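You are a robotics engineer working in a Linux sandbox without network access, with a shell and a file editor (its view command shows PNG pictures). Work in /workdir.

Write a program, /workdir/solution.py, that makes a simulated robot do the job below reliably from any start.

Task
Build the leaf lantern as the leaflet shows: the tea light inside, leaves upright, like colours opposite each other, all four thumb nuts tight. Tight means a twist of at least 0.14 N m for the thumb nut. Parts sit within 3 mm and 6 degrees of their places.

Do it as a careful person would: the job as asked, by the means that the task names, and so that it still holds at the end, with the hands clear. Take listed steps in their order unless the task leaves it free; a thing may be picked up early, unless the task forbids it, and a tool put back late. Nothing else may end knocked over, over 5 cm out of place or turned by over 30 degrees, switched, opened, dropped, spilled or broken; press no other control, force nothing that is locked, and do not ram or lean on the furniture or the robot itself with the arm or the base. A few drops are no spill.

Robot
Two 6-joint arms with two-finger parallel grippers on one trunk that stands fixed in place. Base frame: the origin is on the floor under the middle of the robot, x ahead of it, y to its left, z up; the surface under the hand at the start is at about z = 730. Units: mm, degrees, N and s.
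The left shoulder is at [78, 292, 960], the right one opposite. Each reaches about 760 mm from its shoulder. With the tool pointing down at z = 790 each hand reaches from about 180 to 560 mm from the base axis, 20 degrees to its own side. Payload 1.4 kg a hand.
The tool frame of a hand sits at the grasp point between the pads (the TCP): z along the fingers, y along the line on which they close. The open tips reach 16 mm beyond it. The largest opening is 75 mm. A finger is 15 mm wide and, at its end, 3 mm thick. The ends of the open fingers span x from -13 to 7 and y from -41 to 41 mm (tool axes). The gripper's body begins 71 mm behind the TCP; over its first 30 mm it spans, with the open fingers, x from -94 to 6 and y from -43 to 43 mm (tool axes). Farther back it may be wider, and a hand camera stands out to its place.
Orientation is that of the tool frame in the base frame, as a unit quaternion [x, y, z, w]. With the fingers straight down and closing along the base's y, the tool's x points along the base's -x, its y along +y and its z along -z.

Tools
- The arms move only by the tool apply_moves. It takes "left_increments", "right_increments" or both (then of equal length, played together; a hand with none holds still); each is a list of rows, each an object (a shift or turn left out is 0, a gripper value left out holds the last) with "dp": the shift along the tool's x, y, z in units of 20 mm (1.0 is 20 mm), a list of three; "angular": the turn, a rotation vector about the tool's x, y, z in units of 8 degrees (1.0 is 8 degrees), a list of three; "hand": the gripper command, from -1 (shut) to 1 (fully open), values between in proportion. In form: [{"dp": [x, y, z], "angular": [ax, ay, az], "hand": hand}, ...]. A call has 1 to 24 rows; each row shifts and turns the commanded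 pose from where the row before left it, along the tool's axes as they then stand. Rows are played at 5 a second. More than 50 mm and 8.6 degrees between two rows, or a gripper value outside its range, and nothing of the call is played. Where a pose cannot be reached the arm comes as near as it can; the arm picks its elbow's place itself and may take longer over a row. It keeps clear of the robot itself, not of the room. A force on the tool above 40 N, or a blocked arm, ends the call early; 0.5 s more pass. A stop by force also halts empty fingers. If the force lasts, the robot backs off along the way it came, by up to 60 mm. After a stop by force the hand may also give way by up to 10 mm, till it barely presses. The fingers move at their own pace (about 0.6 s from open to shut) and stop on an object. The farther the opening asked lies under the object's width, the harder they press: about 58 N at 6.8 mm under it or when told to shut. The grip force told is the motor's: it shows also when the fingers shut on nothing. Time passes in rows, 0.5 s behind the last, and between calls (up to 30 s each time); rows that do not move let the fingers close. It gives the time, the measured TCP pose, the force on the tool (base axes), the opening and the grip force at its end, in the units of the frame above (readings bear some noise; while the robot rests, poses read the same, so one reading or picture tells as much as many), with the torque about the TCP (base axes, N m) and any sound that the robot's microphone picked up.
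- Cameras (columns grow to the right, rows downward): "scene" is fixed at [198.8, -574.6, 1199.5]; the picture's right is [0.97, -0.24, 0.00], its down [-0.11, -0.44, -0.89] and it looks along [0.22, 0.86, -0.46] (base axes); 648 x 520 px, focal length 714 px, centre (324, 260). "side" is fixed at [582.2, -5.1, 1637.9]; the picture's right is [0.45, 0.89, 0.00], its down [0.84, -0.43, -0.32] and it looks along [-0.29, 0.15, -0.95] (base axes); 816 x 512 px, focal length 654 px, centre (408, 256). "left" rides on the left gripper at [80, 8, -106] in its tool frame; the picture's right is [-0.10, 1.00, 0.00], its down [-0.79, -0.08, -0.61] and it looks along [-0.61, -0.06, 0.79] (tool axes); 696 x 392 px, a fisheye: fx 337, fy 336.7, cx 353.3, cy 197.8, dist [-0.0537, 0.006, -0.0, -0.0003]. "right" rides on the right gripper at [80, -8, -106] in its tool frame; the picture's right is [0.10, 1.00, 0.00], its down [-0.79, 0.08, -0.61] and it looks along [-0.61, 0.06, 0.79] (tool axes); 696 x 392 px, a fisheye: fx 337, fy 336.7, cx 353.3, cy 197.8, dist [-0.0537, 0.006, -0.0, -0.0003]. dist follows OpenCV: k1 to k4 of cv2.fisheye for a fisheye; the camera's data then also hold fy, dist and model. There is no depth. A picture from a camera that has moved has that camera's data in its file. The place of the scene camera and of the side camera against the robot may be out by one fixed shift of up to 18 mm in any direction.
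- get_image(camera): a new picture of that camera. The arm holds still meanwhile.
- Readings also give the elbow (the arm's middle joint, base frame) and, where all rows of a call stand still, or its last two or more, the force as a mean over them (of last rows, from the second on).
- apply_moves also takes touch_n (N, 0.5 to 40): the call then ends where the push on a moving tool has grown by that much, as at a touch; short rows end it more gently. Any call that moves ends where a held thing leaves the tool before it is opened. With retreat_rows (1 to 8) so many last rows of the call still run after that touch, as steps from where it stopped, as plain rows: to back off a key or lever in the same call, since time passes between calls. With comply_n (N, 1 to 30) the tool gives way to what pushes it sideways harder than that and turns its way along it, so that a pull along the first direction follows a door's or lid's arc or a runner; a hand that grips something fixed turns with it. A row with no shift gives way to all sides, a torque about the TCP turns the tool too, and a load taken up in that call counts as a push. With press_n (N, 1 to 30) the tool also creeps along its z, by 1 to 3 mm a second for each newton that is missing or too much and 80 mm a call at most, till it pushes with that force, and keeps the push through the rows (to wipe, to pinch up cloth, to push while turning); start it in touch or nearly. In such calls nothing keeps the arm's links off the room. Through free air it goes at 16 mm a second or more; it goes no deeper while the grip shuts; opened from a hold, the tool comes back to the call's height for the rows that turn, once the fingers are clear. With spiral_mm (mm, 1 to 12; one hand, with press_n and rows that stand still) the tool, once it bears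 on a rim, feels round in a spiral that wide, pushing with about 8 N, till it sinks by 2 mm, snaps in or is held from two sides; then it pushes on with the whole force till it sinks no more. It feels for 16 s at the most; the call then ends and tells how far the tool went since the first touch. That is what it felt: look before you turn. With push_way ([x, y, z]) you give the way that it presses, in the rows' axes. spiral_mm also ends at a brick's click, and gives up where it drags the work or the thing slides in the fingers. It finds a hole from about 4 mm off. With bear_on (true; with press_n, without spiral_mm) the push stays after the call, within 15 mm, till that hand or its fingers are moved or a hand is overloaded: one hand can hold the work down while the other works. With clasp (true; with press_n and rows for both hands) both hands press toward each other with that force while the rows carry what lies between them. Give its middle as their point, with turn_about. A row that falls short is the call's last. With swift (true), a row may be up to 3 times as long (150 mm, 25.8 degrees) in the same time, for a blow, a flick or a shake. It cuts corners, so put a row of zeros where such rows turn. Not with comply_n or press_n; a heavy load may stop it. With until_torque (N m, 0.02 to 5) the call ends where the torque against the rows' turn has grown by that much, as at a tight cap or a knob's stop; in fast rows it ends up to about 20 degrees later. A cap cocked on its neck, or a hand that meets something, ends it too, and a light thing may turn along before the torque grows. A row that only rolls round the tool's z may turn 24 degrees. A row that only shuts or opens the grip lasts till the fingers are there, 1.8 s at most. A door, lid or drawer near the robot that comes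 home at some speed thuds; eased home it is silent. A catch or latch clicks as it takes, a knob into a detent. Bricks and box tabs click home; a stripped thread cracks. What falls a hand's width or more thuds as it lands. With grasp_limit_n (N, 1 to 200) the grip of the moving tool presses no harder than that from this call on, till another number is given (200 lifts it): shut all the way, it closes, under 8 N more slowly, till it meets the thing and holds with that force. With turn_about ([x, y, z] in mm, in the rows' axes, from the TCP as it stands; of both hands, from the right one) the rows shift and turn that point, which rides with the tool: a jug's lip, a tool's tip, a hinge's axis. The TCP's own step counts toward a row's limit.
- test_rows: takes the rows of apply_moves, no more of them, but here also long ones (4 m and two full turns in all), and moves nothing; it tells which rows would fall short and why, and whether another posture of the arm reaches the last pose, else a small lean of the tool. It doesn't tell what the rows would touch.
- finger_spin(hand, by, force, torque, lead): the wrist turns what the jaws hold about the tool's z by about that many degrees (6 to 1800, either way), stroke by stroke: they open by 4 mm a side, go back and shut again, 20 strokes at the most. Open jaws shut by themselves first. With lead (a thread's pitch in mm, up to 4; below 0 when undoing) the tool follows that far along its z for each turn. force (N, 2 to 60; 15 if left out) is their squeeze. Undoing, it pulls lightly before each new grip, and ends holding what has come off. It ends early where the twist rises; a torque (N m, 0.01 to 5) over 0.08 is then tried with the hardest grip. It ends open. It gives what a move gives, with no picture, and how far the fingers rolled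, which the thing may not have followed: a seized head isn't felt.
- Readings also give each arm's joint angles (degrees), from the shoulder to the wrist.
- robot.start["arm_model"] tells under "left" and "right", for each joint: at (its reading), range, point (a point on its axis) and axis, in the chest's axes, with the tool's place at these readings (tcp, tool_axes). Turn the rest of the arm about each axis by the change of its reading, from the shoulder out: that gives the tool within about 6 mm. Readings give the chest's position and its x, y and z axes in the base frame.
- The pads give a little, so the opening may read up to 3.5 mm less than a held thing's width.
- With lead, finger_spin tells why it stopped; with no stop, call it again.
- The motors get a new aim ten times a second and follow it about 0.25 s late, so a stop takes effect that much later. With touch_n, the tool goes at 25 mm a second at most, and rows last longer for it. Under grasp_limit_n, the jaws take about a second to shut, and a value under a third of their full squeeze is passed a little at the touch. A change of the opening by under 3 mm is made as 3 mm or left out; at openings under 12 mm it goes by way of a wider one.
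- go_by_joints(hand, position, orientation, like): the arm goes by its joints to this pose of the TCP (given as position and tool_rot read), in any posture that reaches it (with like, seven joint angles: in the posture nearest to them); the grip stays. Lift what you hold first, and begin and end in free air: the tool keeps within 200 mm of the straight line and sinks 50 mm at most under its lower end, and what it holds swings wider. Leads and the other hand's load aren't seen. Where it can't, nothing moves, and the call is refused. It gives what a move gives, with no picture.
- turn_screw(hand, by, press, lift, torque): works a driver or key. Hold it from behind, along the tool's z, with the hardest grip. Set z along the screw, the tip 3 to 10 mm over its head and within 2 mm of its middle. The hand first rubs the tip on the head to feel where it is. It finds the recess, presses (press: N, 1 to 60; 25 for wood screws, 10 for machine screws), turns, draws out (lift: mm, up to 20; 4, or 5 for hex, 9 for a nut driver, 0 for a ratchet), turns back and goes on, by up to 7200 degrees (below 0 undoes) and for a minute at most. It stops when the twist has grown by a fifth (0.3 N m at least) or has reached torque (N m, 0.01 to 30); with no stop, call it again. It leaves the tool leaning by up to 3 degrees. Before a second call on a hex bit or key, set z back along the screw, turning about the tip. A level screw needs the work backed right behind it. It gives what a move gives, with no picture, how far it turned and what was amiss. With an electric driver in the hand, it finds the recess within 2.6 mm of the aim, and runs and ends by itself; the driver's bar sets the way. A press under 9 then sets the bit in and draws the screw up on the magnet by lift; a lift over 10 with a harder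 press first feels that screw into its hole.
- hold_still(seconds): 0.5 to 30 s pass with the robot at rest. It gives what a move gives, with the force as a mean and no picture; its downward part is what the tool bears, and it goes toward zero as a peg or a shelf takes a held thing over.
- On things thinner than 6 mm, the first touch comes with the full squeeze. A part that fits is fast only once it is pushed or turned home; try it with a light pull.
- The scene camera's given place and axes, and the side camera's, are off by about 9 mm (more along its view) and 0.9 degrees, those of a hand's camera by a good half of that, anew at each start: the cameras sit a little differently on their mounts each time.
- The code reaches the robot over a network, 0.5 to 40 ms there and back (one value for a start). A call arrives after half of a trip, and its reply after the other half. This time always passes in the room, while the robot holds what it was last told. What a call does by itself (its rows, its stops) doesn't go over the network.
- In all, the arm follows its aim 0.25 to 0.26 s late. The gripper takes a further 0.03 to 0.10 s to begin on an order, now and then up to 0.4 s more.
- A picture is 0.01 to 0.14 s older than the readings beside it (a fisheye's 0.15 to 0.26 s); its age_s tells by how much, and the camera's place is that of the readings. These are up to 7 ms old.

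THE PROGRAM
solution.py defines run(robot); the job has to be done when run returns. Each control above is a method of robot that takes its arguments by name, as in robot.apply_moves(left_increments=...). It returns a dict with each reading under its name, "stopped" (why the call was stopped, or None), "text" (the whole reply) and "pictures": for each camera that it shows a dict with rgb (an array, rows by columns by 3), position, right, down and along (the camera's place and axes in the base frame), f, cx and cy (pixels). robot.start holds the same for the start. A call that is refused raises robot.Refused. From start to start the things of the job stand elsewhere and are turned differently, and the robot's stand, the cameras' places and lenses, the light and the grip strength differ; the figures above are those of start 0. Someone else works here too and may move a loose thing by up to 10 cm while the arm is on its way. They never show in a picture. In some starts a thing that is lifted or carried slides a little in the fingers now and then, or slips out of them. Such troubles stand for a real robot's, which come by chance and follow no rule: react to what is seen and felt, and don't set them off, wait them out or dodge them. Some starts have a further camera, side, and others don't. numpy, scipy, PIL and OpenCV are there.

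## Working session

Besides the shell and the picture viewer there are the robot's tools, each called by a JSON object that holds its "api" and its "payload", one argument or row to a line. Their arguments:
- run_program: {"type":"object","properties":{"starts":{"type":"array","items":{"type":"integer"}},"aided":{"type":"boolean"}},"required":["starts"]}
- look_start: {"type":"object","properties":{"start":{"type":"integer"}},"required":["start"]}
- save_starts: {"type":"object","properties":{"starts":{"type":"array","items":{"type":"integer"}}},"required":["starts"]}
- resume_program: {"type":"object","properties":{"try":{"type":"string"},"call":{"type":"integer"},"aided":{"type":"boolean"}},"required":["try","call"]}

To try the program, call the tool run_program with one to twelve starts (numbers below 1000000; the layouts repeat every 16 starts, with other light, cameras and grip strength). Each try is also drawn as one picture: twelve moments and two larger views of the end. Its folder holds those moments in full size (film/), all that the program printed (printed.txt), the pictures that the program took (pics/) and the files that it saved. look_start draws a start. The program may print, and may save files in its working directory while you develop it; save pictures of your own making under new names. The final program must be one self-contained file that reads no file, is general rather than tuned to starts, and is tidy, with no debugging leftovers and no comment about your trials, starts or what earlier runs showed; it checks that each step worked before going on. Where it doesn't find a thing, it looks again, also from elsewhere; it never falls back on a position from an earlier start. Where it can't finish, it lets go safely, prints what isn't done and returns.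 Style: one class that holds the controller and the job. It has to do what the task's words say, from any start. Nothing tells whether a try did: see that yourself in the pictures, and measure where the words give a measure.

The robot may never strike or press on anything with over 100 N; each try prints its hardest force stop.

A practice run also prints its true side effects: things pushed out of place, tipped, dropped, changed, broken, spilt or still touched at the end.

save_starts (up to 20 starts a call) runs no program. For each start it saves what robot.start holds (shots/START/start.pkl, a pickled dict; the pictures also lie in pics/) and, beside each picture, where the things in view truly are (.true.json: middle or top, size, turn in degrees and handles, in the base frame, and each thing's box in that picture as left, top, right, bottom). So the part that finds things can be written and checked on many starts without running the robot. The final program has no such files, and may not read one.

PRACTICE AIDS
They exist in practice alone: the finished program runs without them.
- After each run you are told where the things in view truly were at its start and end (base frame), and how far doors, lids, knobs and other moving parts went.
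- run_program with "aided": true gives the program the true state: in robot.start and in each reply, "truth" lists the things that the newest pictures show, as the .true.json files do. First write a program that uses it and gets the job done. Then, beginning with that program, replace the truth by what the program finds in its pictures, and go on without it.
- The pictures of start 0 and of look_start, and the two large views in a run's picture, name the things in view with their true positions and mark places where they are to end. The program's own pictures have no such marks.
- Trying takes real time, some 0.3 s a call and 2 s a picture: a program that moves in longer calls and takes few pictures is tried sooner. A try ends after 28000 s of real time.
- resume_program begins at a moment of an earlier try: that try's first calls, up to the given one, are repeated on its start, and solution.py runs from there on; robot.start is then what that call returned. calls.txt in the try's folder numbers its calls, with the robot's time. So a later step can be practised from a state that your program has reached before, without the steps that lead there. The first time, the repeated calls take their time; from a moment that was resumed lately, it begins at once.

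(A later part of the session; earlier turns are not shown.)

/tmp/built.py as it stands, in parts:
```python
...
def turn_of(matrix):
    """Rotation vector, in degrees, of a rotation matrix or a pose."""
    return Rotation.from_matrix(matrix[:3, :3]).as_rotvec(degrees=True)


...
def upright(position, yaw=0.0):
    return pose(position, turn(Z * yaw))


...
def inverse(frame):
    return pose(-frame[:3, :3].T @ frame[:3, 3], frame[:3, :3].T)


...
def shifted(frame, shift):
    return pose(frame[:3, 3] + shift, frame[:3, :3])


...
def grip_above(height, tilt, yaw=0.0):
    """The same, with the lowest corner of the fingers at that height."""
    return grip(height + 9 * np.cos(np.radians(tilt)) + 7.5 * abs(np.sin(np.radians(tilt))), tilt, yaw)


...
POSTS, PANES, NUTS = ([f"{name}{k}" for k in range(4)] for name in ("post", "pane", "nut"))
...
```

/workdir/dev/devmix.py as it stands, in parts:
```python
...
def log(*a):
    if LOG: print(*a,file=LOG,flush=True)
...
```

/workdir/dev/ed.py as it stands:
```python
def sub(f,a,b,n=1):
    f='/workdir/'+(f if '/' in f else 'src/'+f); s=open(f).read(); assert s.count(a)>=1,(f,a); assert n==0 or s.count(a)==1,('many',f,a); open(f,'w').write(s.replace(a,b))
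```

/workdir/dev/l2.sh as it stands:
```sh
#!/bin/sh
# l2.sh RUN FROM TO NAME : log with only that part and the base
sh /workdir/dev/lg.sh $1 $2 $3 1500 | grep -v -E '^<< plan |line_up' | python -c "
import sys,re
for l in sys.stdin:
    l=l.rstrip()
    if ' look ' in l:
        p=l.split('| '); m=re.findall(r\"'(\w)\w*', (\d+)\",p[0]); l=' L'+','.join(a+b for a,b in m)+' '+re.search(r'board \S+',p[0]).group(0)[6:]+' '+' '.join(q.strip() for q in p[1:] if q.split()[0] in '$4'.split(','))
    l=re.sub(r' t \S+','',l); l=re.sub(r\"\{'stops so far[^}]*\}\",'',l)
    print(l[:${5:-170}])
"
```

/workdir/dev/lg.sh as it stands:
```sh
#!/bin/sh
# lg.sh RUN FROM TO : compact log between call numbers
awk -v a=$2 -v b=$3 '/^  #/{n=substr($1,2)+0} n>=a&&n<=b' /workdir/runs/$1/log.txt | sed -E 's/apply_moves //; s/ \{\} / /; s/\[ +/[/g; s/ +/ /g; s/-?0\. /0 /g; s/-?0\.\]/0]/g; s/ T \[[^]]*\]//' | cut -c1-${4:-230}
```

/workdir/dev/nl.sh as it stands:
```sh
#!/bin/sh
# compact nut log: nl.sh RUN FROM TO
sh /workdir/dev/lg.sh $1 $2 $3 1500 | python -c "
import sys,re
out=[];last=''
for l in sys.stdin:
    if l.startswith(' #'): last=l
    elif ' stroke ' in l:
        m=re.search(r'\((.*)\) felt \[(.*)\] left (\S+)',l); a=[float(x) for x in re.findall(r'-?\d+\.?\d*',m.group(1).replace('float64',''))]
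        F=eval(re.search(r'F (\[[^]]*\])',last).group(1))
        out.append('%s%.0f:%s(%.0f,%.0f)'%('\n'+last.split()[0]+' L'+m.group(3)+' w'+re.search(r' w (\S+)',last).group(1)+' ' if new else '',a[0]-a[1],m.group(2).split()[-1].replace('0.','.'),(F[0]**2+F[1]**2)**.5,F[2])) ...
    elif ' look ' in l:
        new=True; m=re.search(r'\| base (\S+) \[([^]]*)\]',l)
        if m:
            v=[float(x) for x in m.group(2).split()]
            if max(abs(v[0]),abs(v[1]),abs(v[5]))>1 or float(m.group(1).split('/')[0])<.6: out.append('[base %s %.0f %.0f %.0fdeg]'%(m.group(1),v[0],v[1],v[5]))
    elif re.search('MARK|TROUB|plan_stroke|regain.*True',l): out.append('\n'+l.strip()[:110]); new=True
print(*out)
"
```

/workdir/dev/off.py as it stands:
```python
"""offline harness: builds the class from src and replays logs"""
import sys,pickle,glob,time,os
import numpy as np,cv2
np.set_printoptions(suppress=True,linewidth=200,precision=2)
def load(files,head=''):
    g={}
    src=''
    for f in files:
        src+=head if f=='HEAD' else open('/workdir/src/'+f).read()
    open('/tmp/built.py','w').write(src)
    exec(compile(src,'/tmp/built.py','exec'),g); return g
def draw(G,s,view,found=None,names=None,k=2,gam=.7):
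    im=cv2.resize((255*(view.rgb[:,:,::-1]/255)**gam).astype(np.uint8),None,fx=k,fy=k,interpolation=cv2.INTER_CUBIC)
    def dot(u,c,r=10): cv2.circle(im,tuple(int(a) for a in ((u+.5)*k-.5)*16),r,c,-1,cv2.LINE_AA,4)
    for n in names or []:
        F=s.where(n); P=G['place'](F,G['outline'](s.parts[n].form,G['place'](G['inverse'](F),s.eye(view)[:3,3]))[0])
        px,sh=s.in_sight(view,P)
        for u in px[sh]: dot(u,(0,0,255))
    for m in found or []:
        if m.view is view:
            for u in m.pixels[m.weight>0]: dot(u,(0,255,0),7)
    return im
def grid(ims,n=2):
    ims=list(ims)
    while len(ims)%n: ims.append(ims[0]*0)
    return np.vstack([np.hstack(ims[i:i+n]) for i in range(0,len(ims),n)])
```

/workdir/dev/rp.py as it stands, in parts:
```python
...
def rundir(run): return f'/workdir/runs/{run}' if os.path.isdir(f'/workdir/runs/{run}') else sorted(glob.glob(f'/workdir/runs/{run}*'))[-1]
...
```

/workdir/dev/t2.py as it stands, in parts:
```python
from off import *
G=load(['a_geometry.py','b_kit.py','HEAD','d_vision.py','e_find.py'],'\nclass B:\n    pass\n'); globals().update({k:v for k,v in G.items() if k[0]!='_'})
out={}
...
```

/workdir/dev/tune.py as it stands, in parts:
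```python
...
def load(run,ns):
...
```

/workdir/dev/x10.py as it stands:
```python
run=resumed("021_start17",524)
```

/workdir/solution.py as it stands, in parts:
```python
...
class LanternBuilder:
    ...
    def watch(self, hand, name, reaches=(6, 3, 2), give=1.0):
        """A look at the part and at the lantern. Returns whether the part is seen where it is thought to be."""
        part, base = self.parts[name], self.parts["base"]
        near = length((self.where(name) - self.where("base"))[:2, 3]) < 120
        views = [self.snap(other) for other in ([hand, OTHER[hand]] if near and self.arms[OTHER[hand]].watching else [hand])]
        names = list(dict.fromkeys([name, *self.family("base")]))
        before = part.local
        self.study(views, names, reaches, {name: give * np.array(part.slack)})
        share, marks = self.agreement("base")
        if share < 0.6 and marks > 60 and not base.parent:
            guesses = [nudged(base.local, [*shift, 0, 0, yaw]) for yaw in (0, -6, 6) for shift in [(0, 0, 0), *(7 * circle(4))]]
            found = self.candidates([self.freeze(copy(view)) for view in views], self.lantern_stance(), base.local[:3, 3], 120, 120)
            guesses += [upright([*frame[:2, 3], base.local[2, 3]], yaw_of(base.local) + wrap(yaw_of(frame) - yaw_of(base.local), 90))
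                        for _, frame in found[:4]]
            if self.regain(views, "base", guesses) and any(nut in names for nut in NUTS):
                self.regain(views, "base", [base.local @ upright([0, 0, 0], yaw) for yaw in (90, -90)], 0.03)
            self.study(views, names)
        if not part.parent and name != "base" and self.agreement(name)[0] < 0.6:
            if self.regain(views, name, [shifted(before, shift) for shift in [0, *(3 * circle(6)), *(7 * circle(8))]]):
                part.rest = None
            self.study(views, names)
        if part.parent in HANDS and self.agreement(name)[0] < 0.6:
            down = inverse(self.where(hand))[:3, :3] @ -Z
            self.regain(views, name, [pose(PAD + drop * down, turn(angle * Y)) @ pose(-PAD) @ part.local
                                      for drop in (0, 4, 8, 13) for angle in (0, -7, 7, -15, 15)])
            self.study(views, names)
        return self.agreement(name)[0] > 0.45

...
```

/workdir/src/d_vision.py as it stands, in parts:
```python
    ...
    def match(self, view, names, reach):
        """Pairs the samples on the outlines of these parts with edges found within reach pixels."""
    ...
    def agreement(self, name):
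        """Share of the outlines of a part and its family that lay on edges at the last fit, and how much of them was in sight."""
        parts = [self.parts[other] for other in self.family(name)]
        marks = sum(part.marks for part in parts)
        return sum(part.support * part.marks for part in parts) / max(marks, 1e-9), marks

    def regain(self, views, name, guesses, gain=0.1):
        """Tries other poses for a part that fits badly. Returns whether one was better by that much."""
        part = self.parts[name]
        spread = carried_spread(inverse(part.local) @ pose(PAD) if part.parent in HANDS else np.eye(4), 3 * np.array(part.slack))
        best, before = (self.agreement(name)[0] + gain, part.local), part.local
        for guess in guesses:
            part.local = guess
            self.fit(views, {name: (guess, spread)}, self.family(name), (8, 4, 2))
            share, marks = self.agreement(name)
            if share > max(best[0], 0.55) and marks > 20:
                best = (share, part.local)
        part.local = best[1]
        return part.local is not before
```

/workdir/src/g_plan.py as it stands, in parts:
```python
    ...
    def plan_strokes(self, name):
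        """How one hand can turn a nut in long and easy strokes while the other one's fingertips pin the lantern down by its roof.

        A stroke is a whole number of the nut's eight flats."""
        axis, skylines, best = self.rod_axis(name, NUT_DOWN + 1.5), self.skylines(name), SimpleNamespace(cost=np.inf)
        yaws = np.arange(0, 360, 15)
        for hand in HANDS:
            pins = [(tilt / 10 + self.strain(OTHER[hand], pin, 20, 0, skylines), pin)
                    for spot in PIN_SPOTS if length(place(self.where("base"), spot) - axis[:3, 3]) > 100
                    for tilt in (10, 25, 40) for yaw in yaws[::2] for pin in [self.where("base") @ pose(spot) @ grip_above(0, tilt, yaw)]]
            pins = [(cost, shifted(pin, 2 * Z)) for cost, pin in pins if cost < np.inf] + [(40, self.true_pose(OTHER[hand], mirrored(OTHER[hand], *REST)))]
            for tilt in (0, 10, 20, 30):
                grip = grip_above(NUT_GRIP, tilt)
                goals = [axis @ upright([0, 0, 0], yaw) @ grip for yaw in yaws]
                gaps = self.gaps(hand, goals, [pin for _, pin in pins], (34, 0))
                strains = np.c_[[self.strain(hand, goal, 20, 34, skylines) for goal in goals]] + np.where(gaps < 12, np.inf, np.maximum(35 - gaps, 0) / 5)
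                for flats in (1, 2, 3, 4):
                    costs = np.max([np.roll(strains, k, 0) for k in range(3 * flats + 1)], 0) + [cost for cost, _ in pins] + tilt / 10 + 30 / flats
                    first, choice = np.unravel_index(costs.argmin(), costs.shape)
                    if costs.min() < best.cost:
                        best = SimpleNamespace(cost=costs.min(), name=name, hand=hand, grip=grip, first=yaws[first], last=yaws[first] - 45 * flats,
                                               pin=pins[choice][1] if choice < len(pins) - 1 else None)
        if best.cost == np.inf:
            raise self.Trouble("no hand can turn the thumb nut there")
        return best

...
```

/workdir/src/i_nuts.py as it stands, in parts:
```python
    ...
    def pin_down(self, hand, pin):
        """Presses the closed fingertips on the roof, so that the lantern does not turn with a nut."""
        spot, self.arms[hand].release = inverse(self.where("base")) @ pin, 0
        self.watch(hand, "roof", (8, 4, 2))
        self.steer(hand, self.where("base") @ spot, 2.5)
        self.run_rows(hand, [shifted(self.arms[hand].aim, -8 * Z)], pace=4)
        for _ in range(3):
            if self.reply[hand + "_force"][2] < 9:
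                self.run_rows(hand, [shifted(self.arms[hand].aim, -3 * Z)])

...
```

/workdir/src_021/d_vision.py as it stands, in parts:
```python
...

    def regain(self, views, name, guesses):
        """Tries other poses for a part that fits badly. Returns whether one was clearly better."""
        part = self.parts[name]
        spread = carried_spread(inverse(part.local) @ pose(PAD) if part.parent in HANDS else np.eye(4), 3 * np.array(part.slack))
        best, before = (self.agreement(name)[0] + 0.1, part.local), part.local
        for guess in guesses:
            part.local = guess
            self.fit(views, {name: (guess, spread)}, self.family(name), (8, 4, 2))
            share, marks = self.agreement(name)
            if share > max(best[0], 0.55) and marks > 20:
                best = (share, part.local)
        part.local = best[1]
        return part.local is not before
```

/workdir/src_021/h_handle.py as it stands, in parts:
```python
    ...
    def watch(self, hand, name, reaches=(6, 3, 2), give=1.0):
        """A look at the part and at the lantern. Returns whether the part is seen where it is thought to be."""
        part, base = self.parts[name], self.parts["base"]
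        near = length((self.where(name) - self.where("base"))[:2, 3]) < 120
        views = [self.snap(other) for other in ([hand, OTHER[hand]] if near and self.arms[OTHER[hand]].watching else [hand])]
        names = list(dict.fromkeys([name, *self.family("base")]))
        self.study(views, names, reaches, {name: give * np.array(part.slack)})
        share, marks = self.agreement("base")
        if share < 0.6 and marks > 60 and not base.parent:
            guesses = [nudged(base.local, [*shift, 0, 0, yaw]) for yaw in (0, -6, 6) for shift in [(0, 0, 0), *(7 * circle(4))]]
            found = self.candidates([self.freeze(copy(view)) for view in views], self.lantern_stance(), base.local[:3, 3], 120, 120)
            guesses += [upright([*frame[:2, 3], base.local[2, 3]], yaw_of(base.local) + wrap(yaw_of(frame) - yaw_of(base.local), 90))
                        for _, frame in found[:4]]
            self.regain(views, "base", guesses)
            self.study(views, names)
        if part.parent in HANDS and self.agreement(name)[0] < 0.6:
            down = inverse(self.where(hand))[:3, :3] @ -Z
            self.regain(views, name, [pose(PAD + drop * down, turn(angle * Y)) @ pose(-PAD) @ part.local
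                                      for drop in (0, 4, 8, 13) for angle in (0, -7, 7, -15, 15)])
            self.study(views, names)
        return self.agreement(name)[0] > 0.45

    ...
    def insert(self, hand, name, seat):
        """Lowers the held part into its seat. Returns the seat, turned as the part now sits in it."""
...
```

{"api": "resume_program", "payload": {
  "try": "021_start17",
  "call": 524
}}

```text
start 17: the program ran to its end; ended at 740 s after 174 calls; force stops 0; side effects: lantern base is still touched; picture: runs/024_start17/film.png
truly, at the start (base frame, mm): battery tea light middle [380.0, -340.0, 755.0], turned -19.0 degrees; grooved post middle [400.0, 287.0, 789.0], turned -90.0 degrees; lantern pane middle [443.0, -263.0, 788.0], turned -90.0 degrees; grooved post middle [400.0, 232.0, 789.0], turned -90.0 degrees; lantern pane middle [533.0, -263.0, 788.0], turned -90.0 degrees; grooved post middle [400.0, 177.0, 789.0], turned -90.0 degrees; lantern pane middle [578.0, -263.0, 788.0], turned -90.0 degrees; grooved post middle [400.0, 122.0, 789.0], turned -90.0 degrees; lantern pane middle [488.0, -263.0, 788.0], turned -90.0 degrees; lantern roof middle [512.0, 176.0, 749.0], turned -14.0 degrees; lantern dome middle [302.0, -321.0, 757.0], turned 83.0 degrees; thumb nut middle [341.0, 77.0, 746.0], turned -170.0 degrees; thumb nut middle [342.0, -53.0, 746.0], turned -168.0 degrees; thumb nut middle [403.0, 2.0, 746.0], turned -112.0 degrees; thumb nut middle [393.0, -56.0, 746.0], turned 22.0 degrees; lantern work board middle [450.0, -28.0, 745.0], turned -90.0 degrees
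truly, at the end (base frame, mm): grooved post middle [477.0, -53.0, 802.0], turned -126.0 degrees; grooved post middle [339.0, -76.0, 801.0], turned -126.0 degrees; lantern pane middle [379.0, -105.0, 800.0], turned 144.0 degrees; grooved post middle [396.0, 5.0, 801.0], turned -124.0 degrees; lantern pane middle [367.0, -35.0, 800.0], turned -125.0 degrees; grooved post middle [419.0, -134.0, 801.0], turned -35.0 degrees; lantern pane middle [436.0, -24.0, 800.0], turned 144.0 degrees; lantern roof middle [407.0, -64.0, 862.0], turned -35.0 degrees; lantern dome middle [302.0, -321.0, 757.0], turned 83.0 degrees; thumb nut middle [419.0, -134.0, 864.0], turned -46.0 degrees; thumb nut middle [315.0, -140.0, 746.0], turned 177.0 degrees; thumb nut middle [296.0, 100.0, 746.0], turned -98.0 degrees; thumb nut middle [410.0, -172.0, 746.0], turned -7.0 degrees; lantern base middle [408.0, -64.0, 803.0], turned -125.0 degrees; lantern work board middle [450.0, -28.0, 745.0], turned -90.0 degrees; leaf pane middle [446.0, 458.0, 739.0], turned 0.0 degrees
<lamb 524; bring 524; light 524; post0 524; post3 524; post2 524; post1 524; pane0 524; pane1 524; pane2 524; pane3 524; roof 524; [!649 the right hand is far from its work] [!655 the right hand has missed the thumb nut] [!662 the right hand has missed the thumb nut] [!670 the right hand has missed the thumb nut] [!677 the right hand has missed the thumb nut] [!684 the right hand has missed the thumb nut] [!691 the right hand has missed the thumb nut] [!698 the right hand has missed the thumb nut] EXC 698 Trouble('the right hand has missed the thumb nut')
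383 s real, 24 cpu
```

```bash
cd /workdir; sh dev/nl.sh 024_start17 524 660 | cut -c1-260 | head -40; sh dev/l2.sh 024_start17 546 570 base,roof,nut0 170 | head -60
```

```text
#549 L5.73/0.17 w20.6 60:.00(3,2) 
<< plan_strokes nut0 {cost=49.71 name=nut0 hand=right grip=<[0 0 20] z[0 0 -1.] yaw 180> first=135 last=-45 pi 
#562 L4.60/0.67 w19.4 180:-.03(2,5) 
#569 L4.12/1.17 w19.4 180:.00(1,6) 
#575 L3.65/1.67 w19.4 180:-.05(2,5) 
#581 L3.09/2.17 w19.4 180:.00(1,1) 
#588 L2.56/2.67 w19.4 180:.01(1,3) 
#595 L2.08/3.17 w19.4 180:.00(2,2) 
#602 L1.51/3.67 w19.4 180:.01(2,6) 
#609 L1.04/4.17 w19.4 180:.01(1,3) 
#616 L0.46/4.67 w19.4 180:-.01(1,2) 
#623 L0.00/5.17 w19.4 180:-.03(1,5) 
#630 L0.00/5.20 w19.7 11:-.03(2,18) 11:-.02(2,17) 11:.01(2,17) 11:.00(2,16) 11:.01(2,16) 11:.00(1,14) 11:.04(1,14) 11:.00(2,17) 11:.03(2,17) 11:.01(3,18) 11:-.04(2,15) 11:.02(2,15) 11:.01(3,17) 11:-.01(1,16) 11:-.04(2,15) 11:.03(3,15) [base 0.39/108 0 -0 -0deg
<< regain base True 2.0s 
<< regain base True 0.3s 
!! TROUBLE 649 the right hand is far from its work 
<< plan_strokes nut0 {cost=49.59 name=nut0 hand=right grip=<[0 0 20] z[0 0 -1.] yaw 180> first=255 last=75 pin 
!! TROUBLE 655 the right hand has missed the thumb nut 
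<< plan_strokes nut0 {cost=49.98 name=nut0 hand=right grip=<[0 0 20] z[0 0 -1.] yaw 180> first=240 last=60 pin
 #546 right 4 w 20.6 F [0.2, 0.2, 0.9]
 Lr547,l548 0.99 nut0 0.87/66 [0.04 0.13 -0.18 0 0.05 -0.01] base 0.82/201 [0.07 0.04 0.02 0.07 0.01 0 ] roof 0.76/366 [-0.09 -0.04 0.02 -0.09 0 -0.07]
<< offset nut0 [0.27 0.05 0.17 -0.27 0.35 -0.08] 0.0s
<< offset nut0 [0.27 0.05 0.17 -0.27 0.35 -0.08] 0.0s
<< offset nut0 [0.27 0.05 0.17 -0.27 0.35 -0.08] 0.0s
<< offset nut0 [0.27 0.05 0.17 -0.27 0.35 -0.08] 0.0s
<< offset nut0 [0.27 0.05 0.17 -0.27 0.35 -0.08] 0.0s
<< offset nut0 [0.27 0.05 0.17 -0.27 0.35 -0.08] 0.0s
<< offset nut0 [0.27 0.05 0.17 -0.27 0.35 -0.08] 0.0s
<< offset nut0 [0.27 0.05 0.17 -0.27 0.35 -0.08] 0.0s
>> start_nut right nut0 seat<[50 -50 122.6] z[0 0 1.] yaw 15>
 #549 right 9 {'swift': True} w 20.6 F [-2.1, -2.4, 1.5]
 stroke nut0 (14.999999999999998, -45.0, 3.0) felt [0.00] left 5.73/0.17
 #550 right 1 w 20.6 F [-3.2, -2.1, -3.4]
 #551 right 1 w 31.6 F [0.1, 0.7, 0.3]
 Lr552,l553 0.97 nut0 0.92/99 [-0.01 -0.01 -0.48 0 0 0 ] base 0.80/160 [0.85 -0.32 -0.35 0.02 0.13 0.37] roof 0.79/375 [0.21 0.22 0.33 0.01 0.07 -0.06]
>> back_off right
 #554 right 3 w 31.6 F [0.0, 0.0, -1.1]
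>> tighten nut0
<< plan_strokes nut0 {cost=49.71 name=nut0 hand=right grip=<[0 0 20] z[0 0 -1.] yaw 180> first=135 last=-45 pin=None} 0.9s
>> travel right <[-28.01 -100.55 168.56] z[0.01 0 -1. ] yaw -68> 34
 #555 right 21 w 34.8 F [-1.1, -0.7, -0.1]
>> travel left <[-159.76 448.47 232.52] z[-0.01 0.01 -1. ] yaw 178> clearance=-inf
 #556 left 16 w 74.5 F [1.1, -0.4, 0.0]
 Lr557 0.98 nut0 0.87/66 [-0.01 -0.01 -0.08 0 0 0 ] base 0.93/117 [-0.58 0.33 -0.23 -0.07 0.03 0.09] roof 0.82/195 [-0.01 -0.07 0.1 0.05 -0.03 0.04]
 #558 right 4 w 34.8 F [0.2, -0.8, 0.3]
 Lr559 0.99 nut0 0.93/67 [-0.02 -0.02 -0.06 0 0 0 ] base 0.93/116 [-0.05 0.04 -0.22 -0.02 -0.05 -0.03] roof 0.79/173 [0.01 0.09 0.05 -0.01 0.04 0.09]
 #560 right 2 w 34.8 F [-1.4, -0.1, -0.7]
 #561 right 1 {'grasp_limit_n': 200} w 20.3 F [0.8, -0.3, 2.0]
 #562 right 19 {'swift': True} w 19.4 F [1.7, -0.1, 5.2]
 stroke nut0 (135.0, -45.0) felt [-0.03] left 4.60/0.67
 #563 right 1 w 19.4 F [-1.9, -0.5, 0.9]
 #564 right 1 w 34.2 F [-0.8, -0.2, -0.6]
 #565 right 15 {'swift': True} w 34.2 F [-1.4, -1.3, -0.5]
 Lr566 0.99 nut0 0.97/67 [-0.01 -0.01 0.02 0 0 0 ] base 0.90/105 [-0.12 -0.2 0.01 -0.12 -0.03 0.14] roof 0.75/154 [-0.14 -0.06 0.28 0 -0.07 -0.08]
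 #567 right 2 w 34.2 F [-2.0, -1.0, 0.4]
 #568 right 1 {'grasp_limit_n': 200} w 19.4 F [1.8, 0.7, 0.0]
 #569 right 19 {'swift': True} w 19.4 F [0.6, 0.6, 6.3]
 stroke nut0 (135.0, -45.0) felt [0.00] left 4.12/1.17
 #570 right 1 w 19.4 F [-1.6, -1.1, -0.5]
```

```bash
cd /workdir; python - <<'E'
import sys; sys.path.insert(0,'/workdir/dev')
from ed import sub
sub('h_handle.py','''            if self.regain(views, "base", guesses) and any(nut in names for nut in NUTS):
                self.regain(views, "base", [base.local @ upright([0, 0, 0], yaw) for yaw in (90, -90)], 0.03)
''','''            self.regain(views, "base", guesses)
''')
sub('d_vision.py','''    def regain(self, views, name, guesses, gain=0.1):
        """Tries other poses for a part that fits badly. Returns whether one was better by that much."""''','''    def regain(self, views, name, guesses):
        """Tries other poses for a part that fits badly. Returns whether one was clearly better."""''')
sub('d_vision.py','self.agreement(name)[0] + gain, part.local)','self.agreement(name)[0] + 0.1, part.local)')
sub('g_plan.py','grip_above(0, tilt, yaw)]]','grip_above(2.5, tilt, yaw)]]')
sub('g_plan.py','[(cost, shifted(pin, 2 * Z)) for cost, pin in pins if cost < np.inf]','[(cost, pin) for cost, pin in pins if cost < np.inf]')
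sub('i_nuts.py','-8 * Z)], pace=4)','-9 * Z)], pace=4)')
E
sh dev/mk.sh dev/x10.py
```

```text
(no output)
```

{"api": "resume_program", "payload": {
  "try": "021_start17",
  "call": 524
}}

```text
start 17: the program ran to its end; ended at 1822 s after 1065 calls; force stops 0; side effects: lantern roof is still touched; picture: runs/025_start17/film.png
truly, at the start (base frame, mm): battery tea light middle [380.0, -340.0, 755.0], turned -19.0 degrees; grooved post middle [400.0, 287.0, 789.0], turned -90.0 degrees; lantern pane middle [443.0, -263.0, 788.0], turned -90.0 degrees; grooved post middle [400.0, 232.0, 789.0], turned -90.0 degrees; lantern pane middle [533.0, -263.0, 788.0], turned -90.0 degrees; grooved post middle [400.0, 177.0, 789.0], turned -90.0 degrees; lantern pane middle [578.0, -263.0, 788.0], turned -90.0 degrees; grooved post middle [400.0, 122.0, 789.0], turned -90.0 degrees; lantern pane middle [488.0, -263.0, 788.0], turned -90.0 degrees; lantern roof middle [512.0, 176.0, 749.0], turned -14.0 degrees; lantern dome middle [302.0, -321.0, 757.0], turned 83.0 degrees; thumb nut middle [341.0, 77.0, 746.0], turned -170.0 degrees; thumb nut middle [342.0, -53.0, 746.0], turned -168.0 degrees; thumb nut middle [403.0, 2.0, 746.0], turned -112.0 degrees; thumb nut middle [393.0, -56.0, 746.0], turned 22.0 degrees; lantern work board middle [450.0, -28.0, 745.0], turned -90.0 degrees
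truly, at the end (base frame, mm): grooved post middle [478.0, -28.0, 801.0], turned -115.0 degrees; grooved post middle [346.0, -77.0, 801.0], turned -115.0 degrees; lantern pane middle [391.0, -98.0, 800.0], turned 155.0 degrees; grooved post middle [387.0, 13.0, 801.0], turned -114.0 degrees; lantern pane middle [367.0, -32.0, 800.0], turned -115.0 degrees; grooved post middle [437.0, -119.0, 801.0], turned -25.0 degrees; lantern pane middle [432.0, -8.0, 800.0], turned 156.0 degrees; lantern roof middle [413.0, -53.0, 861.0], turned -25.0 degrees; lantern dome middle [303.0, -320.0, 757.0], turned 83.0 degrees; thumb nut middle [437.0, -119.0, 863.0], turned -24.0 degrees; thumb nut middle [479.0, -28.0, 862.0], turned -116.0 degrees; thumb nut middle [388.0, 13.0, 863.0], turned -125.0 degrees; thumb nut middle [370.0, -26.0, 863.0], turned 18.0 degrees; lantern base middle [412.0, -53.0, 803.0], turned -115.0 degrees; lantern work board middle [451.0, -27.0, 745.0], turned -90.0 degrees; leaf lantern leaflet middle [786.0, -13.0, 863.0], turned -78.0 degrees
<lamb 524; bring 524; light 524; post0 524; post3 524; post2 524; post1 524; pane0 524; pane1 524; pane2 524; pane3 524; roof 524; faste 770; faste 941; faste 1436; [!1482 the right hand has missed the thumb nut] [!1496 the right hand has missed the thumb nut] [!1511 the right hand has missed the thumb nut] [!1527 the right hand has missed the thumb nut] [!1543 the right hand has missed the thumb nut] [!1559 the right hand has missed the thumb nut] [!1574 the right hand has missed the thumb nut] [!1589 the right hand has missed the thumb nut] EXC 1589 Trouble('the right hand has missed the thumb nut')
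3252 s real, 55 cpu
```

```bash
cd /workdir; sh dev/nl.sh 025_start17 524 1500 | cut -c1-330 | grep -v -E "^#[0-9]+ L\S+ w\S+ (90|135|180):-?\.0[0-5]\S* $" | head -70
```

```text
[base 0.97/30 1 -1 -0deg] 
#549 L5.73/0.17 w20.6 60:.00(1,3) 
<< plan_strokes nut0 {cost=28.09 name=nut0 hand=right grip=<[-3.5 0 21.61] z[0.5 0 -0.87] yaw 180> first=120 l 
#566 L5.08/0.42 w19.4 90:.01(3,3) 90:-.01(3,1) 90:.00(1,0) 
#582 L4.50/1.17 w19.4 90:-.03(1,-0) 90:.02(2,3) 90:-.01(2,1) 
#599 L3.86/1.92 w19.4 90:.03(0,2) 90:.00(3,2) 90:.00(2,1) 
#616 L3.20/2.67 w19.4 90:.02(1,2) 90:.03(1,3) 90:.02(4,5) 
#636 L2.44/3.42 w19.4 90:.03(2,2) 90:.00(3,2) 90:-.01(3,2) 
#657 L1.71/4.17 w19.4 90:-.01(0,4) 90:.01(3,0) 90:.01(3,0) 
#676 L0.97/4.92 w19.4 90:.03(1,3) 90:.01(3,2) 90:.00(2,0) 
#695 L0.48/5.45 w19.4 11:.02(1,4) 11:.02(2,5) 11:-.01(1,2) 11:-.02(2,4) 11:.00(2,2) 11:-.01(1,2) 11:-.01(0,3) 11:-.01(1,3) 11:-.01(1,3) 11:.03(1,2) 11:.01(2,2) 11:.00(1,1) 11:.03(0,2) 11:-.02(1,3) 11:.00(2,0) 11:.00(2,1) 11:.04(1,2) 11:.00(1,2) 11:.02(3,2) 11:.02(2,2) 11:.01(1,3) 11:.04(2,0) 11:.04(2,0) 11:.04(3,1) 
#734 L0.00/6.20 w19.4 11:.05(2,3) 11:.09(0,6) 4:.01(2,4) 11:.09(1,5) 4:.08(2,4) 4:.10(2,6) 4:.13(1,5) 4:.07(2,8) 11:.05(3,5) 11:.10(1,6) 4:.12(1,4) 4:.08(3,3) 2:.10(1,3) 11:.10(0,4) 4:.14(0,3) 4:.10(2,5) 4:.13(1,4) 4:.10(1,5) 4:.13(1,3) 4:.12(1,4) 4:.09(2,5) 4:.09(1,4) 4:.12(0,4) 4:.10(0,5) 4:.43(3,4) 4:.43(3,3) 
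== MARK 770 faste t=816 [base 1.00/31 1 -1 -0deg] [base 0.93/174 -2 0 -0deg] 
#794 L5.73/0.17 w20.6 60:.00(4,-0) 
<< plan_strokes nut2 {cost=25.02 name=nut2 hand=left grip=<[-3.5 0 21.61] z[0.5 0 -0.87] yaw 180> first=30 las [base 0.41/22 0 0 -0deg] 
#810 L4.94/0.54 w20.6 135:-.01(3,2) 135:.04(2,1) 135:-.03(2,0) [base 0.69/22 -0 1 0deg] 
#828 L3.82/1.67 w19.4 135:.01(2,0) 135:.03(3,1) 135:.00(2,0) 
#847 L2.77/2.79 w19.4 135:.00(2,-0) 135:.02(2,-1) 135:.04(2,-1) 
#866 L1.69/3.92 w19.4 135:.02(2,2) 135:-.00(3,3) 135:.02(2,-0) 
#885 L0.55/5.04 w19.4 135:.00(2,0) 135:-.02(2,2) 11:.00(1,5) 11:-.03(2,4) 11:.03(3,2) 11:.00(3,2) 11:.03(3,0) 11:.01(1,-1) 11:.00(1,-0) 11:.04(1,-3) 11:.05(2,-0) 11:.01(1,0) 11:.02(2,0) 11:-.04(1,0) 
#915 L0.00/5.82 w19.4 11:-.01(2,0) 11:.01(4,-1) 11:.02(2,1) 11:.01(2,1) 11:.10(1,-3) 4:.11(0,-3) 4:.07(2,-4) 11:.03(1,-4) 11:.03(1,-0) 11:.05(1,-0) 11:.01(2,0) 11:.10(1,0) 4:.04(2,1) 9:.08(2,-1) 11:.04(3,2) 11:.25(2,1) 4:.38(3,1) [base 0.34/54 -2 -1 0deg] 
<< regain base True 1.1s 
== MARK 941 faste t=1057 [base 0.99/80 -1 1 0deg] [base 0.80/103 1 -2 0deg] 
#970 L5.73/0.17 w19.4 60:.00(4,4) 
<< plan_strokes nut1 {cost=44.30 name=nut1 hand=left grip=<[-3.5 0 21.61] z[0.5 0 -0.87] yaw 180> first=345 la 
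#989 L5.46/0.29 w19.4 45:-.01(1,0) 45:-.03(2,0) 45:.00(1,1) 
#1010 L5.26/0.67 w19.4 45:-.03(3,0) 45:.06(3,1) 45:.02(2,0) 
#1031 L4.96/1.04 w19.4 45:.03(2,0) 45:-.04(2,1) 45:.00(1,1) 
#1053 L4.57/1.42 w19.4 45:.00(3,-0) 45:.00(3,1) 45:-.03(3,0) 
#1076 L4.16/1.79 w19.4 45:-.01(2,-0) 45:-.01(2,3) 45:-.01(4,1) 
#1097 L3.80/2.17 w19.4 45:.01(2,0) 45:.00(1,2) 45:-.01(2,0) 
#1120 L3.41/2.54 w19.4 45:-.02(3,0) 45:-.01(2,-0) 45:-.01(2,2) 
#1141 L3.03/2.92 w19.4 45:-.01(4,-0) 45:.03(3,1) 45:-.04(1,5) 
#1162 L2.61/3.29 w19.4 45:-.04(3,5) 45:.01(2,0) 45:-.04(1,2) 
#1185 L2.24/3.67 w19.4 45:.01(3,2) 45:.00(3,2) 45:.03(3,1) 
#1207 L1.87/4.04 w19.4 45:.00(3,3) 45:.03(3,1) 45:.01(1,1) 
#1230 L1.56/4.42 w19.4 45:-.01(4,1) 45:.01(1,3) 45:-.02(2,2) 
#1253 L1.23/4.79 w19.4 45:.00(4,1) 45:-.02(3,3) 45:.02(3,4) 
#1277 L0.85/5.17 w19.4 45:-.01(3,3) 45:-.02(3,1) 45:.04(2,4) 
#1301 L0.55/5.45 w19.4 11:.01(2,3) 11:-.01(3,2) 11:-.01(2,1) 11:-.02(2,5) 11:.00(3,3) 11:-.04(3,3) 11:.01(2,3) 11:.00(2,4) 11:.03(2,3) 11:.01(3,4) 11:.00(2,3) 11:.01(1,2) 
#1333 L0.20/5.82 w19.4 11:.00(2,3) 11:.01(1,4) 11:-.01(3,3) 11:-.03(3,3) 11:-.04(4,1) 11:.00(2,4) 11:.00(3,3) 11:.01(3,1) 11:.01(1,5) 11:-.03(2,7) 11:.01(3,3) 11:-.02(1,4) 
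#1365 L0.00/6.20 w19.4 11:.00(4,1) 11:.01(3,1) 11:.02(3,1) 11:.04(4,0) 11:.05(2,4) 11:.07(3,4) 11:.04(3,3) 11:.08(3,2) 11:.09(2,5) 4:.11(4,4) 4:.08(3,4) 4:.12(3,4) 4:.09(2,5) 4:.07(2,4) 11:.11(2,4) 
#1400 L0.00/6.57 w19.4 11:.09(5,4) 4:.15(4,4) 4:.14(3,4) 4:.08(4,4) 4:.10(4,3) 4:.09(3,3) 4:.15(2,6) 4:.15(2,3) 2:.11(2,5) 11:.12(3,2) 4:.15(3,3) 4:.18(2,2) 4:.15(3,2) 4:.15(2,2) 4:.14(4,2) 4:.14(3,0) 4:.16(3,3) 2:.16(3,3) 11:.26(4,4) 4:.44(3,3) [base 0.40/21 -1 -1 1deg] 
<< regain base True 1.2s 
== MARK 1436 faste t=1602 [base 0.90/153 0 -1 -0deg] 
#1463 L5.73/0.17 w19.4 60:.00(2,4) 
<< plan_strokes nut3 {cost=46.29 name=nut3 hand=right grip=<[-3.5 0 21.61] z[0.5 0 -0.87] yaw 180> first=90 la [base 0.56/9 -1 0 0deg] 
!! TROUBLE 1482 the right hand has missed the thumb nut 
<< plan_strokes nut3 {cost=31.74 name=nut3 hand=right grip=<[-3.5 0 21.61] z[0.5 0 -0.87] yaw 180> first=150 l [base 0.56/9 -0 -0 -0deg] 
!! TROUBLE 1496 the right hand has missed the thumb nut 
<< plan_strokes nut3 {cost=33.20 name=nut3 hand=right grip=<[-3.5 0 21.61] z[0.5 0 -0.87] yaw 180> first=75 la
```

```bash
cd /workdir; cat > dev/ld.py <<'E'
"""lead of the command about z: ld.py RUN FROM TO"""
from rp import *
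import re
run,a,b=sys.argv[1],int(sys.argv[2]),int(sys.argv[3]); f=open(rundir(run)+'/moves.pkl','rb'); L={}
for l in open(rundir(run)+'/log.txt'):
    m=re.match(r'  #(\d+) .* w (\S+) F (\[[^]]*\]) T (\[[^]]*\])',l)
    if m: L[int(m.group(1))]=m.groups()[1:]
while True:
    try: n,h,a0,r0,a1,r1,F,J=pickle.load(f)
    except EOFError: break
    if a<=n<=b: print(n,h[0],'cmd %.0f got %.1f lead %.1f'%tuple(turn_of(x@inverse(y))[2] for x,y in((a1,a0),(r1,r0),(a1,r1))),(a1-r1)[:3,3].round(1),*L[n])
E
cd dev; python ld.py 025_start17 733 768; sh l2.sh 025_start17 1470 1483 base,nut3,roof 200; python rp.py 025_start17 ../v/a.png 1478 1480 732 1398
```

```text
733 r cmd 0 got -0.1 lead 0.4 [-1.5 -0.   0.2] 19.4 [-0.7, -0.1, 0.7] [0.04, -0.02, 0.04]
734 r cmd -11 got -10.2 lead -0.4 [-1.  -1.8 -1.6] 19.4 [1.8, -0.9, 3.3] [-0.01, 0.05, 0.08]
735 r cmd -11 got -10.8 lead -0.7 [-1.8 -1.8 -1.2] 19.4 [0.0, -0.3, 5.5] [-0.07, -0.01, 0.12]
736 r cmd -4 got -4.7 lead -0.4 [-1.8 -1.8 -1.1] 19.4 [-1.0, -1.2, 4.5] [-0.01, 0.05, 0.04]
737 r cmd -11 got -10.7 lead -0.9 [-2.5 -1.5 -0.9] 19.4 [0.1, -0.6, 5.4] [-0.12, 0.01, 0.12]
738 r cmd -4 got -4.6 lead -0.8 [-2.3 -1.5 -0.8] 19.4 [-0.7, -1.5, 4.1] [-0.08, 0.01, 0.11]
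739 r cmd -4 got -4.1 lead -1.2 [-2.4 -1.6 -1. ] 19.4 [-0.3, -1.7, 5.6] [-0.04, 0.04, 0.13]
740 r cmd -4 got -4.6 lead -1.0 [-2.5 -1.6 -1. ] 19.4 [0.5, -0.5, 4.6] [-0.11, 0.07, 0.16]
741 r cmd -4 got -4.6 lead -0.9 [-2.5 -1.5 -0.7] 19.4 [-0.8, -1.3, 7.5] [-0.07, 0.04, 0.1]
742 r cmd -11 got -11.5 lead -0.7 [-2.7 -1.5 -0.7] 19.4 [-2.0, -1.6, 4.7] [0.08, 0.04, 0.08]
743 r cmd -11 got -11.1 lead -0.8 [-2.8 -1.  -0.9] 19.4 [0.8, -0.2, 5.5] [-0.07, 0.13, 0.13]
744 r cmd -5 got -4.3 lead -1.0 [-3.  -0.7 -0.8] 19.4 [-0.2, -0.7, 4.3] [-0.03, 0.11, 0.16]
745 r cmd -5 got -4.5 lead -1.0 [-3.5 -0.8 -0.5] 19.4 [-3.0, -1.3, 3.3] [-0.02, -0.08, 0.12]
746 r cmd -2 got -2.1 lead -1.1 [-3.2 -1.  -0.5] 19.4 [-0.9, -0.4, 3.2] [-0.01, 0.04, 0.14]
747 r cmd 2 got 0.2 lead 0.7 [-3.7  0.3  0.8] 19.4 [0.7, 0.8, -0.3] [0.04, 0.05, -0.1]
748 r cmd 0 got 0.1 lead 0.5 [-3.5 -0.4  0.8] 34.2 [0.9, 1.3, -0.8] [-0.02, 0.02, -0.04]
749 r cmd 87 got 87.5 lead 0.5 [-2.5  0.2  0.6] 34.2 [-1.8, -0.9, -0.1] [-0.01, -0.05, 0.0]
750 r cmd 0 got 0.7 lead 0.3 [-3.3  0.4  1.5] 34.2 [-0.6, 0.2, 0.3] [0.0, 0.0, 0.0]
751 r cmd -0 got 0.2 lead -0.0 [-2.3  0.4  1.5] 34.2 [2.2, 0.9, 0.3] [0.02, 0.02, 0.03]
752 r cmd 0 got -0.0 lead -0.0 [-3.5  1.2  1.4] 19.4 [1.5, 0.9, -0.2] [0.02, 0.02, 0.05]
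753 r cmd -11 got -10.5 lead -0.9 [-1.4 -0.7 -1.2] 19.4 [0.4, -0.2, 3.7] [0.01, -0.1, 0.14]
754 r cmd -4 got -4.4 lead -1.0 [-1.5 -0.7 -1. ] 19.4 [0.3, -0.3, 3.0] [-0.06, -0.19, 0.18]
755 r cmd -4 got -4.3 lead -1.1 [-1.7 -0.6 -0.9] 19.4 [-0.4, -1.7, 5.1] [-0.05, -0.16, 0.14]
756 r cmd -4 got -4.2 lead -1.4 [-1.8 -0.5 -0.8] 19.4 [1.0, 0.6, 3.9] [-0.09, -0.16, 0.17]
757 r cmd -4 got -4.8 lead -1.0 [-1.6 -0.8 -0.7] 19.4 [-0.1, -1.0, 4.6] [-0.06, -0.11, 0.14]
758 r cmd -4 got -4.4 lead -1.0 [-1.7 -0.9 -0.9] 19.4 [0.1, -0.9, 3.1] [-0.03, -0.06, 0.17]
759 r cmd -4 got -4.7 lead -0.8 [-1.8 -1.1 -0.9] 19.4 [-0.2, -1.0, 4.2] [-0.01, -0.01, 0.16]
760 r cmd -4 got -4.1 lead -1.1 [-1.8 -0.7 -0.8] 19.4 [0.0, -1.6, 4.6] [0.0, 0.01, 0.13]
761 r cmd -4 got -4.5 lead -1.1 [-1.8 -0.8 -0.7] 19.4 [0.1, -1.3, 4.4] [-0.01, -0.09, 0.13]
762 r cmd -4 got -4.6 lead -1.0 [-1.9 -1.  -0.5] 19.4 [0.4, -0.2, 4.5] [-0.07, 0.03, 0.16]
763 r cmd -4 got -4.1 lead -1.4 [-1.9 -1.  -0.3] 19.4 [0.3, -0.2, 4.8] [-0.18, -0.02, 0.14]
764 r cmd -4 got -3.3 lead -2.6 [-2.2 -0.9 -0.5] 19.7 [-1.5, -2.7, 3.8] [0.11, -0.02, 0.48]
765 r cmd -4 got -4.2 lead -2.8 [-2.2 -0.7 -0.5] 20.0 [-1.7, -2.1, 2.6] [0.03, -0.02, 0.48]
766 r cmd 2 got 0.0 lead -0.8 [-2.1 -0.6  1.3] 20.0 [1.1, 0.1, 2.7] [-0.12, -0.02, 0.21]
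767 r cmd 0 got -0.5 lead -0.3 [-2.  -0.4  1.3] 33.9 [0.6, 1.0, 0.7] [-0.06, -0.01, 0.05]
768 r cmd 0 got 0.1 lead -0.1 [-3.  -1.2  1.3] 33.9 [-0.1, 0.0, -0.6] [0.0, 0.0, 0.03]
 #1470 right 15 w 32.2 F [-1.2, 0.3, 0.0]
 #1471 left 12 w 0.0 F [-2.6, 0.9, 0.3]
>> travel right <[-105.31 -51.98 169.85] z[0.21 0.45 -0.87] yaw -115> 34 clearance=4
 #1472 right 15 w 32.2 F [1.0, 1.1, -0.3]
>> pin_down left <[4.77 19.45 137.3 ] z[-0.27 -0.58 -0.77] yaw 65>
 Ll1473 0.99 roof 0.66/156 [-0.17 -0.4 0.15 -0.07 -0.02 -0.02] base 0.56/9 [-0.84 0.48 0.05 0.01 0.05 0.24] nut3 0.34/54 [0 0 -0.29 0 0 0 ]
 #1474 left 2 w 0.0 F [-0.1, -0.8, 0.2]
 #1475 left 4 w 0.0 F [2.2, -0.9, 6.0]
 #1476 left 2 w 0.0 F [3.6, 1.1, 8.7]
 #1477 left 2 w 0.0 F [0.8, 1.6, 11.6]
 Lr1478 0.97 nut3 0.48/67 [-0.02 0 0.06 0 0 0 ] base 0.82/10 [0.17 0.1 -0.28 -0.08 0.21 -0.21] roof 0.70/182 [0 0.06 0.01 0.1 -0.18 0.31]
 #1479 right 4 w 32.2 F [0.9, 0.4, 0.9]
 Lr1480 1.00 nut3 0.34/66 [-0.01 -0.01 -0.24 0 0 0 ] base 0.79/19 [-0.17 0.17 -0.26 0.05 0.04 0.07] roof 0.73/154 [0.04 -0.02 -0.02 0.03 0.06 -0.1 ]
 #1481 right 2 w 32.2 F [1.5, 0.9, 0.1]
 #1482 right 1 {'grasp_limit_n': 200} w 0.0 F [0.6, -0.7, 0.9]
>> bar right <[-105.01 -51.33 144.16] z[0.2 0.46 -0.87] yaw -115> has missed the thumb nut
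!! TROUBLE 1482 the right hand has missed the thumb nut
>> recover
>> back_off left
 #1483 left 3 w 0.0 F [-0.4, 0.4, -0.9]
```

View /workdir/v/a.png

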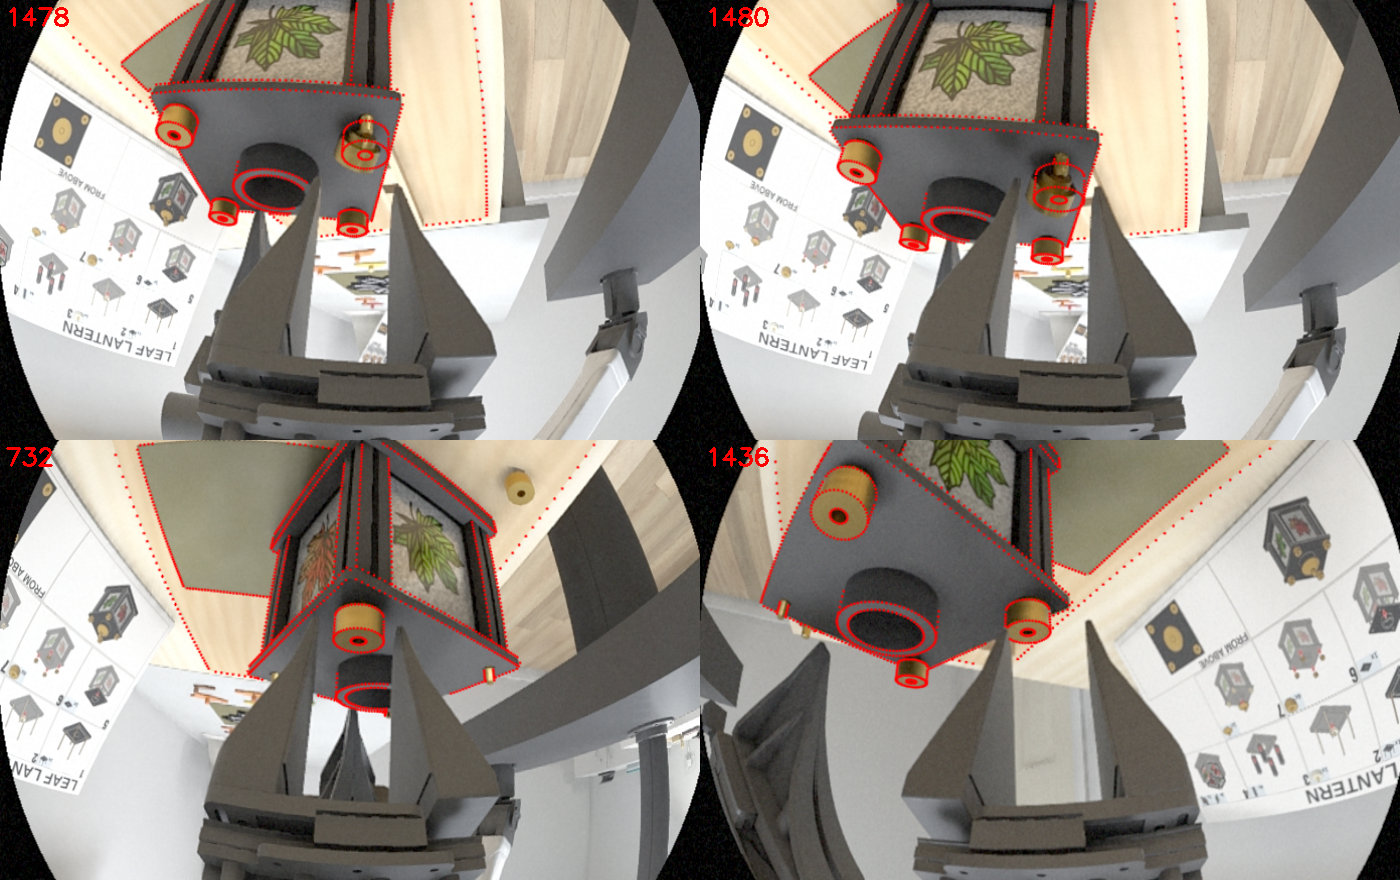

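```bash
cd /workdir/dev; sh l2.sh 025_start17 1444 1470 nut3 170 | grep -v "<< offset" | cut -c1-150; python rp.py 025_start17 ../v/a.png 1457,3,nut3 1458,3,nut3 1461,3,nut3 1466,3,nut3
```

```text
 #1444 right 3 w 35.1 F [0.5, 0.5, 0.4]
 Lr1445,l1446 0.95 nut3 0.87/63 [0.31 0.09 0 0 0 0 ]
 #1447 right 1 {'grasp_limit_n': 200} w 19.4 F [0.9, -0.6, -0.2]
 Lr1448,l1449 0.95 nut3 0.83/46 [-0.87 1.12 0 0 0 0 ]
 #1450 right 5 w 19.4 F [0.2, 0.0, -1.6]
 Lr1451,l1452 0.99 nut3 0.85/47 [-0.11 0.16 -0.1 -0.42 -0.15 0.07]
>> insert right nut3 seat<[-50 -50 122.6] z[0 0 1.] yaw 0>
>> travel right <[-107.1 -54.03 172.89] z[0.27 0.58 -0.77] yaw -115>
 #1453 right 8 w 19.4 F [-1.6, -0.5, -1.0]
 Lr1454,l1455 0.91 nut3 0.67/74 [0.07 0.1 0.03 0.14 -0.17 0.07]
 #1456 right 2 w 19.4 F [0.0, -0.1, 0.4]
 #1457 right 2 w 19.4 F [-1.2, 0.7, -0.4]
 Lr1458,l1459 0.95 nut3 0.77/72 [0.01 0.18 -0.07 0 -0.01 0 ]
 #1460 right 4 w 19.4 F [-1.8, -2.0, 5.7]
 Lr1461,l1462 0.97 nut3 0.73/74 [0.08 -0.04 0 -0.09 -0.09 0.03]
>> start_nut right nut3 seat<[-50 -50 122.6] z[0 0 1.] yaw 0>
 #1463 right 9 {'swift': True} w 19.4 F [-0.8, -1.6, 3.6]
 stroke nut3 (0.0, -60.0, 3.0) felt [0.00] left 5.73/0.17
 #1464 right 1 w 19.4 F [1.1, 0.6, 1.0]
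 #1465 right 1 w 32.2 F [0.4, 2.3, -0.8]
 Lr1466,l1467 0.92 nut3 0.29/78 [0 -0.01 -0.39 0 0 0 ]
>> back_off right
 #1468 right 3 w 32.2 F [-0.1, -0.2, -0.5]
>> tighten nut3
<< plan_strokes nut3 {cost=46.29 name=nut3 hand=right grip=<[-3.5 0 21.61] z[0.5 0 -0.87] yaw 180> first=90 last=45 pin=<[4.77 19.45 137.3 ] z[-0.27 -
>> travel right <[-105.31 -51.98 169.85] z[0.21 0.45 -0.87] yaw -115> 34
 #1469 right 11 w 32.2 F [-1.2, 0.1, -0.4]
>> travel left <[4.77 19.45 157.3 ] z[-0.27 -0.58 -0.77] yaw 65> 0 clearance=4
>> travel right <[-160.34 -391.3 232.28] z[-0.01 -0.01 -1. ] yaw -179> clearance=-inf
 #1470 right 15 w 32.2 F [-1.2, 0.3, 0.0]
```

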